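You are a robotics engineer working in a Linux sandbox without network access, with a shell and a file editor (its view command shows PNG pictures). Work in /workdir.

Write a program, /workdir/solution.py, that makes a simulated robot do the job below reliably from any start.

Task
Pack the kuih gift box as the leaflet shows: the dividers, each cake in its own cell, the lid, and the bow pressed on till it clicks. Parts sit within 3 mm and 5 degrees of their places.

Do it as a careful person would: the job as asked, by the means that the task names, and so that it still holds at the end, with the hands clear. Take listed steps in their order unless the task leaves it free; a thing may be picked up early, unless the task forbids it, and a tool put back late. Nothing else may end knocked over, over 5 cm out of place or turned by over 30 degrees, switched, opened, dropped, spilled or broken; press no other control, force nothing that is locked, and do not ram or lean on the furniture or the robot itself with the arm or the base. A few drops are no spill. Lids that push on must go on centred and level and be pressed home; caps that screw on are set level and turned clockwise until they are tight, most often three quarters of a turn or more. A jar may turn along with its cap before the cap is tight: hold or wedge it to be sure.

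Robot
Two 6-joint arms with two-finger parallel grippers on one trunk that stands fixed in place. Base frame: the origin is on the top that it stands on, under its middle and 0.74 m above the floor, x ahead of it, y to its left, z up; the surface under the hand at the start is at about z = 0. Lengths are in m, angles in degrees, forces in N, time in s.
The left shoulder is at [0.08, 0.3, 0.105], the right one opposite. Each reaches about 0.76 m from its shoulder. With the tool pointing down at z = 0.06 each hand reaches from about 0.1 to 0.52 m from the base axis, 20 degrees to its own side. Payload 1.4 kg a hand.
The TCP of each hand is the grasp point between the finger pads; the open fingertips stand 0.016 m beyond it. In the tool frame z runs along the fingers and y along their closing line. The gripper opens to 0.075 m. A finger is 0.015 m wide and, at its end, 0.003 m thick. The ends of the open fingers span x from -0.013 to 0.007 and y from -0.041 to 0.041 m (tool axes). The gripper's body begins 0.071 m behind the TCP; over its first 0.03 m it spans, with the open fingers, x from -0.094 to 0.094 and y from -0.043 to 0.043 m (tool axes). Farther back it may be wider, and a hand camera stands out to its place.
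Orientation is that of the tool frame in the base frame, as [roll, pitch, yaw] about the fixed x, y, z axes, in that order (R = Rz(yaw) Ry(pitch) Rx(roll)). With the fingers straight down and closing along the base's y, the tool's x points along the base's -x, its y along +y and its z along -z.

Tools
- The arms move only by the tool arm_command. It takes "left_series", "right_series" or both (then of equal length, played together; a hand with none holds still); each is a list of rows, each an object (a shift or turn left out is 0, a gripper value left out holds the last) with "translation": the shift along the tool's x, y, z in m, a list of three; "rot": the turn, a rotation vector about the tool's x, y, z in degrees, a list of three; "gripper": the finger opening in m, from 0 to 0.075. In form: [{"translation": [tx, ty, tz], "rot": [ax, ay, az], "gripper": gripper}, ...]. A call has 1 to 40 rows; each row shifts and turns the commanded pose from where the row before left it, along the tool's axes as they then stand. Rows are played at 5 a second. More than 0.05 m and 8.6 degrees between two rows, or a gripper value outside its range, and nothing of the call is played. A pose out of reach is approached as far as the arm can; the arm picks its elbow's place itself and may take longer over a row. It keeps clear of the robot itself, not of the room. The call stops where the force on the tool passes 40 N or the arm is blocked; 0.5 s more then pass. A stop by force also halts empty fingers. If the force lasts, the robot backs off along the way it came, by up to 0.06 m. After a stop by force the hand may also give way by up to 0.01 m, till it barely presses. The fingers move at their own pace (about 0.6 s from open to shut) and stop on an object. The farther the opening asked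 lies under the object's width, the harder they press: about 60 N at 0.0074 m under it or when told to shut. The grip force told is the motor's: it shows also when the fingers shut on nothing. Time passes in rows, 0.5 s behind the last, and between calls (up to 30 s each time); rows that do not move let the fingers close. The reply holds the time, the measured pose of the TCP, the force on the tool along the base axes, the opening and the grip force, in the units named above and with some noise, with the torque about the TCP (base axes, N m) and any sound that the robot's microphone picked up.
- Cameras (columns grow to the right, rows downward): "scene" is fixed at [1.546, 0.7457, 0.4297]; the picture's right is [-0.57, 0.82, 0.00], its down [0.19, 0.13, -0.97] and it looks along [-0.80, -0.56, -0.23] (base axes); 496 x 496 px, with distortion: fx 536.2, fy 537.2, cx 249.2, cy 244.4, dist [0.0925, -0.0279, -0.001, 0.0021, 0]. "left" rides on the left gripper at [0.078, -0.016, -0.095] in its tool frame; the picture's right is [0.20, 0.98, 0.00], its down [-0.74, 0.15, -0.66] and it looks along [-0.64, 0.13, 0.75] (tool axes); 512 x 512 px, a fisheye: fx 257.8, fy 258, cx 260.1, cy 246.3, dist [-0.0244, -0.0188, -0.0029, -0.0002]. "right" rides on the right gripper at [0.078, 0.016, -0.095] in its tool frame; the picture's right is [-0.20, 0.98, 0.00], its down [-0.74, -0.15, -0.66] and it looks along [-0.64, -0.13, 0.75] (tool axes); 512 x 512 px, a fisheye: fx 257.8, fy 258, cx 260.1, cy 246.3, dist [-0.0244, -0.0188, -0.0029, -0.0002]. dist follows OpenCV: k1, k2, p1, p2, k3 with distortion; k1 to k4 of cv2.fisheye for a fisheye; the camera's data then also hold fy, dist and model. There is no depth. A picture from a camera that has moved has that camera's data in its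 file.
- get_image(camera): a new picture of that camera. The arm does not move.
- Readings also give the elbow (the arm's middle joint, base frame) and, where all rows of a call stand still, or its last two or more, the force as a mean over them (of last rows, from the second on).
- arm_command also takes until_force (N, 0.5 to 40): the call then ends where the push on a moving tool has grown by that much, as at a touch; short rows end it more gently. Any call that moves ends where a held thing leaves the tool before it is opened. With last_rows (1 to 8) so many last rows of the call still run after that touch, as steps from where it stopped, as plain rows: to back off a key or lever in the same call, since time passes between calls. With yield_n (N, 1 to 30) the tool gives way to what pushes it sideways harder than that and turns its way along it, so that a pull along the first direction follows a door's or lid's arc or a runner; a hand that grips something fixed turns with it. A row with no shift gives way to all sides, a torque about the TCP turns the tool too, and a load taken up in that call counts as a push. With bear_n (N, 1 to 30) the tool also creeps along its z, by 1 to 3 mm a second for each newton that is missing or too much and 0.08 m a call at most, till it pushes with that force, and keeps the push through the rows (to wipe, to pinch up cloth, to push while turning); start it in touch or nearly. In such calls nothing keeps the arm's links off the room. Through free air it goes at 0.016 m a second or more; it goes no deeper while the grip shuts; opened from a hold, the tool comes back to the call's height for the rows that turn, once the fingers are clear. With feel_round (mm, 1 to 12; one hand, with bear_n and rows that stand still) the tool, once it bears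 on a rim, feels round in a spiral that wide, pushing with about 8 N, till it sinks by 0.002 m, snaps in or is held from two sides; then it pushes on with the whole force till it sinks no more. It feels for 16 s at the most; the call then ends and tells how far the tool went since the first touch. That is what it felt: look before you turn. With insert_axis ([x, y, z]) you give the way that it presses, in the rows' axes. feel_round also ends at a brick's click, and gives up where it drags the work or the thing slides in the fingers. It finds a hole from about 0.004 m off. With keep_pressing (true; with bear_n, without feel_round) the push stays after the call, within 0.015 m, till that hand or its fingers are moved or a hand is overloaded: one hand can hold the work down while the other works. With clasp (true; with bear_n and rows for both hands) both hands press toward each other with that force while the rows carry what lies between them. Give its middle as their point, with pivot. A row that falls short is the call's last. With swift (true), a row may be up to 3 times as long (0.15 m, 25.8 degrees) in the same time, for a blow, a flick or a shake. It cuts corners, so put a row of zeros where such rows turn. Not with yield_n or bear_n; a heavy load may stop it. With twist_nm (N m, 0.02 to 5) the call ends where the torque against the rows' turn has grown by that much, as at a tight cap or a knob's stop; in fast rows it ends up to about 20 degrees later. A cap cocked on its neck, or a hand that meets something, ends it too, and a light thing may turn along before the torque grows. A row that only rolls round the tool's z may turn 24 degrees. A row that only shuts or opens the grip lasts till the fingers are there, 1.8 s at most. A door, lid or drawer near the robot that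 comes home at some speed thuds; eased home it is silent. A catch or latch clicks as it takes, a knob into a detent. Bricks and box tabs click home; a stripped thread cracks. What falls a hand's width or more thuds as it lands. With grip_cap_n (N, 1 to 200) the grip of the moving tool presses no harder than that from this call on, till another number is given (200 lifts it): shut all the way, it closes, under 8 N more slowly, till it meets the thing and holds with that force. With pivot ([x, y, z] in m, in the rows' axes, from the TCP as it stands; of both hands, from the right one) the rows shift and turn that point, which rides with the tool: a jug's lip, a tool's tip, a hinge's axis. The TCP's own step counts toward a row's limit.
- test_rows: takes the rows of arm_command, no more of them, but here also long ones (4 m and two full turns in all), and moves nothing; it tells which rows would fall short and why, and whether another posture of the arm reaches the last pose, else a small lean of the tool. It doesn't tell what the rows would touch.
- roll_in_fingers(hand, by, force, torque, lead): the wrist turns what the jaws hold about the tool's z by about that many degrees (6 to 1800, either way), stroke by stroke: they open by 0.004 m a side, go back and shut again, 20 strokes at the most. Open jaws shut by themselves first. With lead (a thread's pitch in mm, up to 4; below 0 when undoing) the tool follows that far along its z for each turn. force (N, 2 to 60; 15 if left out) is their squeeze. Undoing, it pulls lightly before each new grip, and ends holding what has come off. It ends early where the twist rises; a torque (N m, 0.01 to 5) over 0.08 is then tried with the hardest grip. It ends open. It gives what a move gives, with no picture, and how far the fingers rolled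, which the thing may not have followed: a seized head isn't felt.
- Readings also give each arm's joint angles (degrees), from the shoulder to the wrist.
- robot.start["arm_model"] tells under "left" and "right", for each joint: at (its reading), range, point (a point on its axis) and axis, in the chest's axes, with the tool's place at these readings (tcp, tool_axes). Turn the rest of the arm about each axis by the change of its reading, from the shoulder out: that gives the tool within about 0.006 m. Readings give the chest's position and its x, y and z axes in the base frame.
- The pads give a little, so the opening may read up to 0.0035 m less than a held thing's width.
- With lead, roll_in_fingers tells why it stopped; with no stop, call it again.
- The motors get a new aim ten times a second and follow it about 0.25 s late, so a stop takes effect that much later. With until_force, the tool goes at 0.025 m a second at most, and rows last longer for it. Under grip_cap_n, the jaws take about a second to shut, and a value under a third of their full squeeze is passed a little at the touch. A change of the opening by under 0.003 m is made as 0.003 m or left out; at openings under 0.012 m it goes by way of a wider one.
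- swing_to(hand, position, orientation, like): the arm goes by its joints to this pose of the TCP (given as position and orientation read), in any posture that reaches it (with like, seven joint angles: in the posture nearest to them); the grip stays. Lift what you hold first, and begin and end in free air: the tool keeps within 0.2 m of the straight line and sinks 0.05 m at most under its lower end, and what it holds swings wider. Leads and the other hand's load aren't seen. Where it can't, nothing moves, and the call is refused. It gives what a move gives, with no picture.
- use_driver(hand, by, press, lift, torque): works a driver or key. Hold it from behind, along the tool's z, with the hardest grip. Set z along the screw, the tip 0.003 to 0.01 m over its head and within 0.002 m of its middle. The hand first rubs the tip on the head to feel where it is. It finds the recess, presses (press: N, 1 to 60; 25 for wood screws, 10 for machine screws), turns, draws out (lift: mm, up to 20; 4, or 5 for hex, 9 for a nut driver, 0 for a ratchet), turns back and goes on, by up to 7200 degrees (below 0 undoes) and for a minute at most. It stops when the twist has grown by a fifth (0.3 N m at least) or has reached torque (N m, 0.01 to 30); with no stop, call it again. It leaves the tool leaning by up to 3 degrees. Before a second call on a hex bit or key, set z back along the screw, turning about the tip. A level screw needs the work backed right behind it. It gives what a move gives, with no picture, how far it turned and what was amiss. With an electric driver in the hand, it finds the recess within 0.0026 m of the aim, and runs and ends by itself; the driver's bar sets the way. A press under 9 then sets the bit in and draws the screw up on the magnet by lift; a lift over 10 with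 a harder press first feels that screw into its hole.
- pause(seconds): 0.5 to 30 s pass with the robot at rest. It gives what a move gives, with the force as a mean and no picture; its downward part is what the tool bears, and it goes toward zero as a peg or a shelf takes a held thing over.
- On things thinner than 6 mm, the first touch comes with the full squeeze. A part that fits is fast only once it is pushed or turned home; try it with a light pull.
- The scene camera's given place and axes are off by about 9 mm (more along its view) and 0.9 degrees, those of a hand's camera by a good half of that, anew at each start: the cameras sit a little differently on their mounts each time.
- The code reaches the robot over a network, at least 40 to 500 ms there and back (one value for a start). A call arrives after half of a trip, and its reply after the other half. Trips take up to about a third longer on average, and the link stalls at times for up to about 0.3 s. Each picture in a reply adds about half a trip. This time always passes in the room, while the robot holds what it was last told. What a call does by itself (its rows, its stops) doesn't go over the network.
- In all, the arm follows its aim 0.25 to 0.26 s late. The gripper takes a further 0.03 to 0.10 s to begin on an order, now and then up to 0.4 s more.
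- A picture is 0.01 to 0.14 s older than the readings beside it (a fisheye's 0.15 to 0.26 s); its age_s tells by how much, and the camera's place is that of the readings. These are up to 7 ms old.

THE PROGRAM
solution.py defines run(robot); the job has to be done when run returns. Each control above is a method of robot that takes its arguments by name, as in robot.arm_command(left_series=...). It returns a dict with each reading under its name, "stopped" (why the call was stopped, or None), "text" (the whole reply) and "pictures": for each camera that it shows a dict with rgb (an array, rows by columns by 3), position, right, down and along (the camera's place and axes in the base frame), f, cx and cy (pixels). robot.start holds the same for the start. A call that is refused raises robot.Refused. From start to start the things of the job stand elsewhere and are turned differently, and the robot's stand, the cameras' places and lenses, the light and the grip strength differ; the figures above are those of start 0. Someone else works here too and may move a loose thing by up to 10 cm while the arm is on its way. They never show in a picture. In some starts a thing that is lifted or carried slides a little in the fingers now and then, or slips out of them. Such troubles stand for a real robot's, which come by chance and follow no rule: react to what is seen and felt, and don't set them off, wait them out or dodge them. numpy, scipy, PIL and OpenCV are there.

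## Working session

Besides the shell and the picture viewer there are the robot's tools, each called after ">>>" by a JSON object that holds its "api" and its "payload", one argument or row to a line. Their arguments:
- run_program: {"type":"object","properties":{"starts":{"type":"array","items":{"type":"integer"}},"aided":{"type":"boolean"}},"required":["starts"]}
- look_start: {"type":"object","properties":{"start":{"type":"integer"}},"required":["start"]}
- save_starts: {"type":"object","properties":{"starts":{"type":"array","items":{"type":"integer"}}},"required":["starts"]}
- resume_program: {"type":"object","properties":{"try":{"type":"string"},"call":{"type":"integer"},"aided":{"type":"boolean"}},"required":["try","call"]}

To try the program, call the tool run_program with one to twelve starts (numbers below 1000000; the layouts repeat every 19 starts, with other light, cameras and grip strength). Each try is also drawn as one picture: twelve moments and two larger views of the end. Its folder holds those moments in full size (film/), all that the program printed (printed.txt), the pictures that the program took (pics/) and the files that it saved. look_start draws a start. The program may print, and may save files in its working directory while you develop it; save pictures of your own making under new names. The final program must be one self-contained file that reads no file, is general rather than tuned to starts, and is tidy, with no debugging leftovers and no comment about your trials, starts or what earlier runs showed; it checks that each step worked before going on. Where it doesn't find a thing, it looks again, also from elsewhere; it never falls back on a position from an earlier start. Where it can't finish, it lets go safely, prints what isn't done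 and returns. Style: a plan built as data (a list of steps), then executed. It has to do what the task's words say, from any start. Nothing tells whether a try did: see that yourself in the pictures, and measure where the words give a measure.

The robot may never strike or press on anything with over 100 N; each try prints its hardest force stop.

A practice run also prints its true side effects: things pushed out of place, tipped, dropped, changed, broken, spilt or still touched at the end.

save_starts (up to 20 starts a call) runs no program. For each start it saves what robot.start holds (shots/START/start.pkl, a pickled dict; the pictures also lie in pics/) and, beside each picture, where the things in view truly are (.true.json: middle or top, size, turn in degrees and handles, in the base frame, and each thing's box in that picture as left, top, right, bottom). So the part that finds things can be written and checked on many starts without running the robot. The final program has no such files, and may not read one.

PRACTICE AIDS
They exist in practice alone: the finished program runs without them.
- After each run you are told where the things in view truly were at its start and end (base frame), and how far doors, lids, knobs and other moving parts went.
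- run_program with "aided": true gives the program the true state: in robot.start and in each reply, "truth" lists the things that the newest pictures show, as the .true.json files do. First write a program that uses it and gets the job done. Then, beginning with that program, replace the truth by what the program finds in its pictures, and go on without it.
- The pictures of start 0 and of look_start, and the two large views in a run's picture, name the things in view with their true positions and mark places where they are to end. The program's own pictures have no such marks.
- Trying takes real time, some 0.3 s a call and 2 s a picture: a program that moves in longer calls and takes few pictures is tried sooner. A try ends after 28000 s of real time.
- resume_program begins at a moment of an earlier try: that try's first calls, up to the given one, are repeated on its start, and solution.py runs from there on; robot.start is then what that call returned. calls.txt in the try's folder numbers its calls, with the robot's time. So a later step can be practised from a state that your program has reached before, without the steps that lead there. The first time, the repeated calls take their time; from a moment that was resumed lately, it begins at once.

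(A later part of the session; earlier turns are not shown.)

```bash
cd /workdir/dev; ls; wc -l src/*.py; cat build.py; cat xbd.py
```

```text
__pycache__
acc.py
ag.py
all.txt
arm0.py
arm1.py
arm2.py
b.sh
ba.py
base.py
bench.py
bf.py
bg.py
box1.pkl
box1.py
box2.pkl
box2.py
build.py
bv.py
bw.py
bw2.py
bx.py
cases6.py
cases6.txt
cases7.txt
col1.py
dall.sh
data.py
dbg.py
det1.py
dr.sh
dr2.sh
dry.py
ds.py
dv.py
eb.py
eb2.py
ed.py
el.py
er.py
ev1.py
f.sh
fall.py
fall2.py
fall3.py
fall4.py
fall5.py
fall6.py
final_073.py
fing1.py
fing2.py
fing3.py
fing4.py
fp.py
fr.py
fr1.py
fr2.py
fv.py
geo.py
geo2.py
grips.py
harness.py
hdbg.py
hue.py
ic.py
ih.py
ih.sh
iha.py
ihv.py
jl.py
jl2.py
k2.py
kin.py
lay.png
lay3.py
lay4.py
layouts.py
layouts2.py
lb.py
lb.sh
leaf1.py
lg.sh
lo.py
lp.py
lp.sh
m0.png
m12.png
m18.png
m6.png
mem1.py
mem2.py
models.py
mont.py
o21.pkl
o26.pkl
off.py
p_.py
plot.py
pr.py
pr2.py
pr3.py
px.pkl
rec.py
rect.py
res.sh
rk.py
rk2.py
rk3.py
rl.py
rows.py
rp.py
sa.py
score.py
sdbg.py
sim.py
sl.py
sl2.py
snap.py
sol.py
sol_071.py
src
src_072
src_073
src_081
src_082
src_085
src_088
src_090
src_091
src_095
src_099
st.py
st1.py
st2.py
st3.py
st4.py
st5.py
st6.py
stiff.py
sur1.py
sv.py
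svb.py
svb.sh
svx.py
t.py
tc.py
tin.py
tin2.py
tint1.py
tl.py
top.py
tr.py
v.png
v1.png
vis.py
why.py
world.pkl
wr.py
wy.py
x1.py
x2.py
x3.py
x4.py
xbd.py
xbow.py
xdrop.py
xdrop2.py
xf.py
xg.py
xg_cake.py
xh.py
xh2.py
xp.py
xr.py
xs.py
xs2.py
xt.py
z.png
   216 src/a_geometry.py
   207 src/b_things.py
   304 src/c_seeing.py
   172 src/d_belief.py
   133 src/e_eye.py
   144 src/f_arm.py
   327 src/g_world.py
   181 src/h_moves.py
   409 src/i_ways.py
   400 src/j_work.py
    68 src/k_plan.py
  2561 total
import glob,sys
def source(upto='z'):
    return '\n\n'.join(open(f).read().rstrip('\n')+'\n' for f in sorted(glob.glob('/workdir/dev/src/*.py')) if f.split('/')[-1][0]<=upto)
def load(upto='z',name='sol'):
    open(f'/workdir/dev/{name}.py','w').write(source(upto))
if __name__=='__main__':
    load()
    if len(sys.argv)>1:open('/workdir/solution.py','w').write(source() if sys.argv[1]=='final' else open(sys.argv[1]).read())
import sys;sys.path.insert(0,'/workdir/dev')
from harness import *
rng=np.random.default_rng();ARMED=[0]
class Done(Exception):pass
def truth(W,arm):
    x=[x for x in W.robot.get_image(camera=arm.side)['truth']+W.robot.get_image(camera='scene')['truth'] if 'bow' in x['name']]
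    return '%s tilt %s z %s'%(x[0]['centre'],x[0]['tilt'],x[0].get('foot_top_z')) if x else '?'
@patch(Mover,'go')
def _(f,W,arm,goal,grip=None):
    t=arm.held
    if t is not W.bow or t.tumbled or not ARMED[0]:return f(W,arm,goal,grip)
    ARMED[0]=0
    route=W.route(arm,goal);R=W.robot
    for q in route[:-1]:arm.follow([q],.025,free=True)
    def cmd(**kw):
        rows=kw[arm.side+'_series'];i=int(rng.uniform(.1,.9)*len(rows));rows[i]['gripper']=.055
        kw[arm.side+'_series']=rows[:i+3]
        del R.arm_command;r=R.arm_command(**kw);r['stopped']='forced drop';return r
    R.arm_command=cmd
    arm.follow([route[-1]],.025,free=True);R.pause(seconds=2)
    say('DROP',truth(W,arm))
    raise Setback('forced drop')
@patch(Packer,'righting')
def _(f,W,cake):
    a,g,goal=r=f(W,cake);say('RIGHT tilt %.0f %s pick %.0f put %.0f -> %.0f'%(np.arccos(cake.pose[2,2])/DEG,a.side,np.arccos(-(cake.pose@g)[2,2])/DEG,np.arccos(-goal[2,2])/DEG,np.arccos((goal@inv(g))[2,2])/DEG),'true',truth(W,a));return r
@patch(Packer,'press_on')
def _(f,W,way):
    if way.thing is W.bow:raise Done
    return f(W,way)
def trial(W):
    try:W.bring(BOW,W.choose(BOW,[]))
    except Done:say('OK',truth(W,W.holder(W.bow)));W.put_back(W.holder(W.bow))
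def job(W):
    steps(W,[0,1]);W.persist(Packer.draw_lid,[LID,BOW]);W.persist(Packer.stage,[LID,BOW]);steps(W,[28,])
    try:
        for n in range(4):
            ARMED[0]=1;ck(W,'b%d'%n);W.persist(trial)
    except Setback as e:print('GAVE UP',e)
    W.let_go()
def run(robot):main(robot,job)
```

```bash
cd /workdir/dev; cp -r src src_103; cat src/j_work.py src/k_plan.py
```

```text
# ---------------------------------------------------------------- the work

TRIES = 12
SET_DOWN = spread(1.5, 1.5, 1.5, 1, 1, 2)       # how far a thing may move as the fingers shut on it or let it go
ON_TABLE = spread(2, 2, .3, .1, .1, 1.5)


class Packer(Planner):
    """Does the steps of the plan, and checks each."""

    def confirm(self, arm, *things):
        """Makes sure by a picture that these things are there, and about where they were thought to be."""
        expected = [thing.pose for thing in things]
        self.look(arm, *things)
        for thing, pose in zip(things, expected):
            if thing is self.box and arm.held is self.lid and self.setbacks:
                continue        # the lid can mirror the room and hide the box, which was just seen from elsewhere
            if thing.missed or thing.seen < self.looks - 1:
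                raise Setback(f'the {thing.kind} is not seen', thing)
            if thing.parent is not arm.tool and self.astray(thing, pose, .012, 10 * DEG):
                raise Setback(f'the {thing.kind} is not where it was')

    @staticmethod
    def astray(thing, pose, *limits):
        """Whether a thing is farther from a pose than a distance or an angle, in all turns of its symmetry."""
        spin = yaw_of(inv(pose) @ thing.pose)
        spin -= wrap(spin, thing.period) * (thing.period > 45 * DEG)
        return (apart(pose @ about(2, spin), thing.pose) > limits).any()

    def shift_tool(self, arm, *goals, **how):
        if arm.line(*goals, **how):
            raise Setback('the hand was stopped')

    def lower(self, arm, *goals, within=6 * MM, stride=.004):
        """Lowers a held part slowly, and makes sure that it has not come to rest on something."""
        self.shift_tool(arm, *goals, stride=stride)
        if (arm.pose - goals[-1])[2, 3] > within:
            raise Setback(f'the {arm.held.kind} is caught on its way down')

    def back_off(self, arm):
        """Lifts the tool clear: straight up, or backward too where the reach runs out."""
        upward = raised(arm.pose, .05)
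        if arm.strain(arm.joints_for(upward)) < .6:
            self.shift_tool(arm, upward, loosely=True)
        else:
            self.shift_tool(arm, *[raised(arm.pose, *lift) for lift in PICK_LIFTS[1:]], stride=.008, loosely=True)

    def clear(self, arm):
        """Backs off if the tool is down among the things."""
        if arm.pose[2, 3] < .07 + .025 * (self.lid.parent is self.box):
            self.back_off(arm)

    @staticmethod
    def grips(arm, hold):
        """Whether the shut fingers have a thing of the right width between them."""
        if hold.shut:
            return arm.opening < hold.width + 4 * MM and (arm.opening > hold.shut + MM or arm.squeeze > 2)
        return .35 * hold.width < arm.opening < hold.width + 4 * MM and arm.squeeze > 5

    def seize(self, arm, thing, grasp):
        """Brings the open fingers round a thing, looking on the way, and shuts them."""
        hold, gape = HOLDS[thing.kind], self.gape(thing)
        wide = hold.width + hold.spare
        self.go(self.use(arm), arm.joints_for(raised(thing.pose @ grasp, *PICK_LIFTS[-1])), grip=wide)
        if gape < wide:
            arm.grip(gape)
        self.confirm(arm, thing)
        self.shift_tool(arm, raised(thing.pose @ grasp, *PICK_LIFTS[1]))
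        self.confirm(arm, thing)
        arm.settle(thing.pose @ grasp, MM * (1 + arm.strain(arm.q)))
        if hold.shut:
            arm.grip(hold.width + RUN_UP)
        arm.grip(hold.shut, hold.force)
        if not self.grips(arm, hold):
            arm.grip(gape)
            raise Setback(f'the grip on the {thing.kind} is amiss', thing)
        arm.held, thing.stood, thing.taken_at, thing.taken_from = thing, thing.pose, arm.pose, thing.parent
        squared = untwist(inv(arm.pose) @ thing.pose @ grasp) * [1, 0, 1, 0, 1, 0]
        thing.put(arm.tool, arm.pose @ twist(squared) @ inv(grasp), np.zeros(6))
        self.belief.loosen(thing, .6 * thing.play())

    def release(self, arm, parent, spare=8 * MM):
        thing, arm.held = arm.held, None
        thing.put(parent, thing.pose, SET_DOWN)
        arm.grip(HOLDS[thing.kind].width + spare)

    def lay_flat(self, thing, doubt, parent=None):
        pose = thing.pose
        thing.put(parent, flat(*pose[:2, 3], yaw_of(pose), self.level(thing.kind, pose)), doubt)

    def slide(self, haul):
        """Takes the box by its wall, and leads it over the table."""
        arm = haul.arm
        self.seize(arm, self.box, haul.grasp)
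        self.shift_tool(arm, *raised(haul.poses[1:], 1.5 * MM), haul.poses[-1], stride=.012)
        self.release(arm, None, 14 * MM)
        self.lay_flat(self.box, ON_TABLE)
        self.back_off(arm)
        self.confirm(arm, self.box)

    def tug(self, haul):
        """Takes a divider by its tip, swings the rack with it and draws it along its slot."""
        arm, divider, rack = haul.arm, haul.thing, self.rack
        self.seize(arm, divider, haul.grasp)
        rack.home = rack.pose if rack.home is None else rack.home
        poses = haul.poses @ inv(haul.poses[0]) @ arm.pose
        arm.line(*poses[1:], stride=.006)
        arm.line(arm.pose)
        self.release(arm, None, 14 * MM)
        rack.local = divider.pose @ inv(haul.after[divider])
        self.lay_flat(rack, spread(6, 2, .3, .1, .1, 2))
        divider.put(rack, rack.pose @ haul.after[divider], IN_RACK * [3, 2, 1, 4, 1, 4])
        self.back_off(arm)
        self.confirm(arm, divider)

    def stroke(self, haul):
        """Draws the lid along with a fingertip that bears lightly on it."""
        arm, lid, grasp = self.use(haul.arm), self.lid, haul.grasp
        self.go(arm, arm.joints_for(raised(lid.pose @ grasp, *PICK_LIFTS[-1])), grip=haul.opening)
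        self.confirm(arm, lid)
        self.shift_tool(arm, raised(lid.pose @ grasp, *PICK_LIFTS[1]))
        self.confirm(arm, lid)
        start = lid.pose
        arm.settle(raised(start @ grasp, 6 * MM), MM)
        self.shift_tool(arm, raised(start @ grasp, -10 * MM), stride=.004)
        if abs(arm.pose - start @ grasp)[2, 3] > 4.5 * MM:
            raise Setback('the fingertip has missed the lid', lid)
        touch = arm.pose
        stopped = arm.line(*raised(haul.path[1:] @ inv(haul.path[0]) @ start @ grasp, -10 * MM), stride=.007)
        lid.put(None, frame((arm.pose - touch)[:3, 3] * [1, 1, 0]) @ start, ROUGH / 2)
        if stopped:
            raise Setback('the hand was stopped', lid)
        self.back_off(arm)
        self.inspect(lid)

    def stage(self, parts, hauls=()):
        """Slides the box to where these parts go in with ease, and out of the way of these hauls."""
        stand = self.stand(parts, hauls)
        if stand:
            drag, turn = stand
            if (apart(drag.path[0], drag.path[-1]) > (.008, 2 * DEG)).any():
                self.slide(drag)
            self.box.relabel(turn)

    def draw_dividers(self, parts):
        """Brings far dividers within reach; the box makes way if need be."""
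        self.stage(parts, self.tugs(self.box))
        for _ in range(6):
            hauls = self.tugs()
            if not hauls:
                return
            self.tug(hauls[0])

    def draw_lid(self, parts):
        """Brings a far lid within reach, stroke by stroke; the box makes way if need be."""
        for _ in range(4):
            if self.lid_lack(self.lid.pose) < .02:
                return
            haul, unhindered = self.lid_haul(), self.lid_haul(self.box)
            lack = self.lid_lack(haul.path[-1]) if haul else np.inf
            if unhindered and self.lid_lack(unhindered.path[-1]) < lack - .015:
                self.stage(parts, [unhindered])
                haul = self.lid_haul()
            if haul is None:
                return
            self.stroke(haul)

    def bearing(self, way, offset):
        """The tool pose that has the held part at its place, but for an offset in the place's axes."""
        return self.seat(way.thing, way.place) @ offset @ inv(way.thing.local)

    def seat(self, thing, place):
        """A place in the base frame; the bow's goes by the lid as it truly sits."""
        pose = self.box.pose @ place
        return frame(apply(self.lid.pose, [(0, 0, STUD_FOOT)])[0], pose[:3, :3]) if thing is self.bow else pose

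    def scatter(self, *most):
        """A small random offset after a setback (mm and degrees at most), as the same aim would miss alike."""
        return twist(self.dice.uniform(-1, 1, 6) * spread(*most) * min(self.setbacks, 2) / 2)

    def set_cake(self, way):
        arm = way.arm
        self.shift_tool(arm, self.bearing(way, shift(z=.04)))
        self.confirm(arm, way.thing, self.box)
        self.lower(arm, self.bearing(way, shift(z=.038)), self.bearing(way, shift(z=.004)), stride=.008)
        arm.settle(self.bearing(way, shift(z=MM)), .7 * MM)
        self.release(arm, self.box)
        self.lay_flat(way.thing, ON_TABLE, self.box)

    def slot_divider(self, way):
        """Dips the far end in behind the rim, leads it to the far wall and lowers the near end after it."""
        arm, aside = way.arm, self.scatter(0, 1.8, 0, 0, 0, .8)
        pose = lambda *stage: self.bearing(way, aside @ dipped(way.grasp, *stage))
        if self.setbacks:
            self.witness(arm)
        self.shift_tool(arm, pose(.05, -.009, 2), pose(.036, -.009, DIP))
        for height in (.033, .032):
            self.confirm(arm, way.thing, self.box)
            arm.settle(pose(height, -.009, DIP), MM, .12)
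        heights = FLOOR + np.arange(0, .011, MM)
        q = arm.joints_for(np.array([pose(height, 0, 0) for height in heights]))
        low = heights[np.argmax(np.r_[self.room(arm, q, .011)[:-1] > MM, True])]
        self.shift_tool(arm, pose(.032, .002, DIP), stride=.004)
        self.lower(arm, pose(.031, .003, 0), pose(.02, .003, 0), within=9 * MM)
        home = pose(low - 2 * MM, .002, 0)
        self.lower(arm, home, within=14 * MM)
        short = (arm.pose - home)[2, 3] - 2 * MM
        if short > 3 * MM:      # the far end hangs low in the fingers, and has met the floor first
            dip = -short / (LENGTH / 2 + abs(way.grasp[0, 3])) / DEG
            self.lower(arm, pose(low - 2 * MM + short, .002, dip), within=7 * MM)
        self.release(arm, self.box)
        way.thing.put(self.box, self.box.pose @ way.place, IN_SLOTS)

    def press_on(self, way):
        """Lowers the lid or the bow onto its seat, centred and level; the lid is pressed home as it is held.

        A hand that bears on something gives way outward, so the bow is aimed a little short of its stud.
        """
        arm, under = way.arm, self.lid if way.thing is self.bow else self.box
        inward = unit((arm.chain.base - arm.pose[:3, 3])[:2]) * (way.thing is self.bow)
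        aside = 1.5 * MM * inward + self.scatter(.8, .8, 0, 0, 0, 0)[:2, 3]
        self.shift_tool(arm, self.bearing(way, shift(z=.024)))
        for height in (.02, .017 if way.thing is self.bow else .019):
            self.confirm(arm, way.thing, under)
            arm.settle(shift(*aside) @ self.bearing(way, shift(z=height)), .6 * MM, way.thing.shape.radius)
        goal = shift(*aside) @ self.bearing(way, shift(z=.004))
        self.shift_tool(arm, goal, stride=.004)
        short = (arm.pose - goal)[:3, 3]
        if short[2] > 6 * MM or norm(short[:2]) > 4.5 * MM:
            raise Setback(f'the {way.thing.kind} is caught on its way down', way.thing, under)
        self.clicked = arm.press(8 if way.thing is self.lid else 2) and way.thing is self.bow
        self.release(arm, self.box, 12 * MM)
        self.belief.loosen(way.thing, ASKEW / 2)

    def click_bow(self):
        """Presses on the bow's top with the shut fingertips till it clicks."""
        top = lambda: apply(self.bow.pose, [(0, 0, self.bow.shape.high[2])])[0]
        arm, pose = self.poke(top())
        self.go(self.use(arm), arm.joints_for(raised(pose, .03)))
        arm.grip(0, 20)
        self.confirm(arm, self.bow, self.lid)
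        pose = frame(top() - (pose @ [.003, 0, .0145, 0])[:3], pose[:3, :3])
        arm.settle(raised(pose, .005))
        self.shift_tool(arm, pose)
        self.clicked = arm.press(37)
        self.back_off(arm)
        self.look(arm, self.bow, self.lid)

    def sits(self, part):
        """Whether a part is seen at its place; before saying no, looks again from elsewhere."""
        thing = self.packed.get(part)
        within = (min(1.6 + .2 * self.setbacks, 2.2) if part.family == 'cake' else 3.5) * MM
        if thing is None or thing.parent is not self.box:
            return False
        for again in (False, True):
            if again or thing.seen != self.looks or part.family == 'divider':
                self.inspect(thing)
            if part.family == 'divider':
                ends = apply(inv(self.box.pose @ part.place) @ thing.pose, brick((-.085, .085), [0], [HEIGHT]))
                if abs(ends[:, 1]).max() < 4 * MM and ends[:, 2].max() < HEIGHT + 8 * MM:
                    thing.put(self.box, self.box.pose @ part.place, SNUG)
                    return True
            elif thing is self.lid:
                if self.lid_is_home():
                    return True
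            elif not self.astray(thing, self.seat(thing, part.place), within, 3.5 * DEG):
                return True
        return False

    def lid_is_home(self):
        """The lid lies low and level only with the rim inside it; then it also tells where the box stands."""
        lid, box = self.lid, self.box
        level = flat(*lid.pose[:2, 3], yaw_of(lid.pose), LID_SEAT)
        if self.astray(lid, level, 3 * MM, 2 * DEG) or self.astray(lid, box.pose, .05, 20 * DEG):
            return False
        box.local = shift(*(level - box.pose)[:2, 3]) @ box.local
        lid.put(box, level, 3 * SNUG)
        return True

    def choose(self, part, ahead):
        """A way to put a part in; the lid or the box is first brought within reach where that is needed."""
        way = self.way(part)
        if part.kind == 'lid' and self.lid.parent is None and not (way and way.cost < 1.5):
            self.draw_lid([part])
            way = self.way(part)
        if way is None:
            self.stage([part, *ahead])
            way = self.way(part)
        if way is None:
            under = self.lid if self.covered(self.box) else self.box
            raise Setback(f'there is no way to take the {part.kind} to its place', *self.spares(part), under)
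        return way

    def bring(self, part, way):
        """Takes a part and brings it to its place."""
        arm, thing = way.arm, way.thing
        if arm.held is None:
            self.seize(arm, thing, way.grasp)
            self.packed[part] = thing
            self.back_off(arm)
            self.confirm(arm, thing)
        self.go(self.use(arm), arm.joints_for(self.bearing(way, shift(z=PUT_LIFTS[-1][0]))))
        self.confirm(arm, thing, self.lid if thing is self.bow else self.box)
        dict(divider=self.slot_divider, cake=self.set_cake, lid=self.press_on, bow=self.press_on)[part.family](way)
        self.back_off(arm)
        self.look(arm, thing, *[self.box] * (not self.covered(self.box)))

    def pack(self, part, ahead):
        """Puts a part in its place, unless it is there, and checks it; those ahead count if the box must move."""
        if not self.sits(part):
            self.bring(part, self.choose(part, ahead))
            if not self.sits(part):
                raise Setback(f'the {part.kind} does not sit right')
        if part.kind == 'bow' and not self.clicked:
            self.click_bow()
            if not (self.clicked and self.sits(part)):
                raise Setback('the bow has not clicked home')

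    def set_upright(self, cake):
        """Turns a tumbled cake over, as often as it takes to make it stand flat."""
        for _ in range(5):
            cake.tumble()
            for _ in range(SIGHTS):
                self.inspect(cake)
            self.prefer_upright(cake)
            pose, level = cake.pose, self.level(cake.kind, cake.pose)
            if not self.astray(cake, flat(*pose[:2, 3], yaw_of(pose), level), 7 * MM, 7 * DEG):
                cake.tumbled, cake.facing = False, np.zeros(2)
                return self.lay_flat(cake, ON_TABLE, self.box if level == FLOOR else None)
            arm, grasp, goal = self.righting(cake)
            self.seize(arm, cake, grasp)
            self.back_off(arm)
            self.go(arm, arm.joints_for(raised(goal, PUT_LIFTS[-1][0])))
            self.lower(arm, goal, within=12 * MM, stride=.006)
            self.release(arm, None)
            cake.facing = cake.pose[:2, 2]
            self.back_off(arm)
        raise Setback(f'the {cake.kind} will not stand upright')

    def recover(self, doubted):
        """Gets the hands clear after a setback, looks for what is in doubt and sets up what has fallen."""
        for arm in self.arms:
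            thing = arm.held
            if thing:
                arm.send(arm.aim[None].repeat(4, 0))
            if thing is self.box:
                self.release(arm, None, 14 * MM)
                self.lay_flat(thing, ON_TABLE)
            elif thing and not self.grips(arm, HOLDS[thing.kind]):
                arm.held, doubted = None, {thing, *doubted}
                self.lay_flat(thing, ROUGH)
                if thing.kind in TUMBLED:
                    thing.tumble()
            self.clear(arm)
        for thing in [thing for thing in self.things if thing in doubted or thing.tumbled]:
            arm = self.holder(thing)
            if arm and thing is not self.bow and not thing.tumbled:     # the round bow can hang askew unseen
                self.park(arm)
                if self.look(arm, thing):
                    continue
            if arm:
                self.put_back(arm)
            (self.set_upright if thing.tumbled else self.inspect)(thing)

    def put_back(self, arm):
        """Returns a held part to where it was taken from."""
        thing = arm.held
        self.go(self.use(arm), arm.joints_for(raised(thing.taken_at, *PICK_LIFTS[-1])))
        self.shift_tool(arm, *[raised(thing.taken_at, *lift) for lift in PICK_LIFTS[1::-1]], stride=.004)
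        self.release(arm, thing.taken_from)
        if thing.family != 'divider':
            self.lay_flat(thing, 3 * ON_TABLE, thing.parent)
        self.back_off(arm)

    def persist(self, job, *details):
        """Does a job, and takes it up afresh after a setback."""
        doubted = None
        for self.setbacks in range(TRIES):
            try:
                if doubted is not None:
                    self.recover(doubted)
                return job(self, *details)
            except (Setback, self.robot.Refused) as setback:
                print('Setback:', setback)
                doubted = getattr(setback, 'doubted', ())
        raise Setback('too many setbacks')

    def let_go(self):
        """Puts back what a hand still holds, and tucks both arms in."""
        for arm in self.arms:
            try:
                self.persist(Packer.withdraw, arm)
            except Setback:
                print(f'The {arm.side} arm could not be tucked in.')

    def withdraw(self, arm):
        if arm.held:
            self.put_back(arm)
        self.clear(arm)
        self.park(arm)
# ---------------------------------------------------------------- the plan

@dataclass(eq=False)
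class Part:
    """One part of the leaflet: its picture's number, its kind and its place in the box's axes."""
    picture: int
    kind: str
    place: np.ndarray

    @property
    def family(self):
        return self.kind.split()[-1]


@dataclass
class Step:
    """One step of the plan: what it is called, the packer's job that does it, and that job's arguments."""
    title: str
    job: Callable
    details: tuple = ()


def in_cell(picture, tint, column, row):
    return Part(picture, tint + ' cake', shift(column * PITCH, row * PITCH, FLOOR))


def packing(parts, later=()):
    """A step for each of these parts; they and the later ones are to go in with the box in one place."""
    return [Step(f'put in the {part.kind} of picture {part.picture}', Packer.pack, (part, [*parts[k + 1:], *later]))
            for k, part in enumerate(parts)]


DIVIDERS = [Part(2, 'yellow divider', flat(0, PITCH / 2, 0, FLOOR)),
            Part(2, 'yellow divider', flat(0, -PITCH / 2, 0, FLOOR)),
            Part(3, 'white divider', flat(PITCH / 2, 0, np.pi / 2, FLOOR)),
            Part(3, 'white divider', flat(-PITCH / 2, 0, np.pi / 2, FLOOR))]
CAKES = [in_cell(4, 'yellow', 1, 1), in_cell(4, 'pink', 0, 1), in_cell(4, 'blue', -1, 1),
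         in_cell(5, 'red', 0, 0), in_cell(5, 'green', 1, 0), in_cell(5, 'green', -1, 0),
         in_cell(6, 'blue', 1, -1), in_cell(6, 'pink', 0, -1), in_cell(6, 'yellow', -1, -1)]
LID = Part(7, 'lid', shift(z=LID_SEAT))
BOW = Part(8, 'bow', shift(z=LID_SEAT + STUD_FOOT))

PLAN = [
    Step('lift the hands', Packer.rise),
    Step('find everything', Packer.survey),
    Step('draw far dividers within reach', Packer.draw_dividers, (DIVIDERS,)),
    Step('stand the box for the dividers', Packer.stage, (DIVIDERS,)),
    *packing(DIVIDERS),
    Step('draw a far lid within reach', Packer.draw_lid, ([*CAKES, LID, BOW],)),
    Step('stand the box for the cakes', Packer.stage, ([*CAKES, LID, BOW],)),
    *packing(CAKES, [LID, BOW]),
    *[Step(f'check the {cake.kind} of picture {cake.picture} again', Packer.pack, (cake, [])) for cake in CAKES],
    Step('press the lid on', Packer.pack, (LID, [BOW])),
    Step('press the bow on till it clicks', Packer.pack, (BOW, [])),
]


def run(robot):
    packer, left = Packer(robot), list(PLAN)
    try:
        while left:
            packer.persist(left[0].job, *left[0].details)
            left.pop(0)
    except Setback as setback:
        print(f'Gave up: {setback}. Not done:', '; '.join(step.title for step in left))
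    packer.let_go()
    if not left:
        print('The box is packed.')
```

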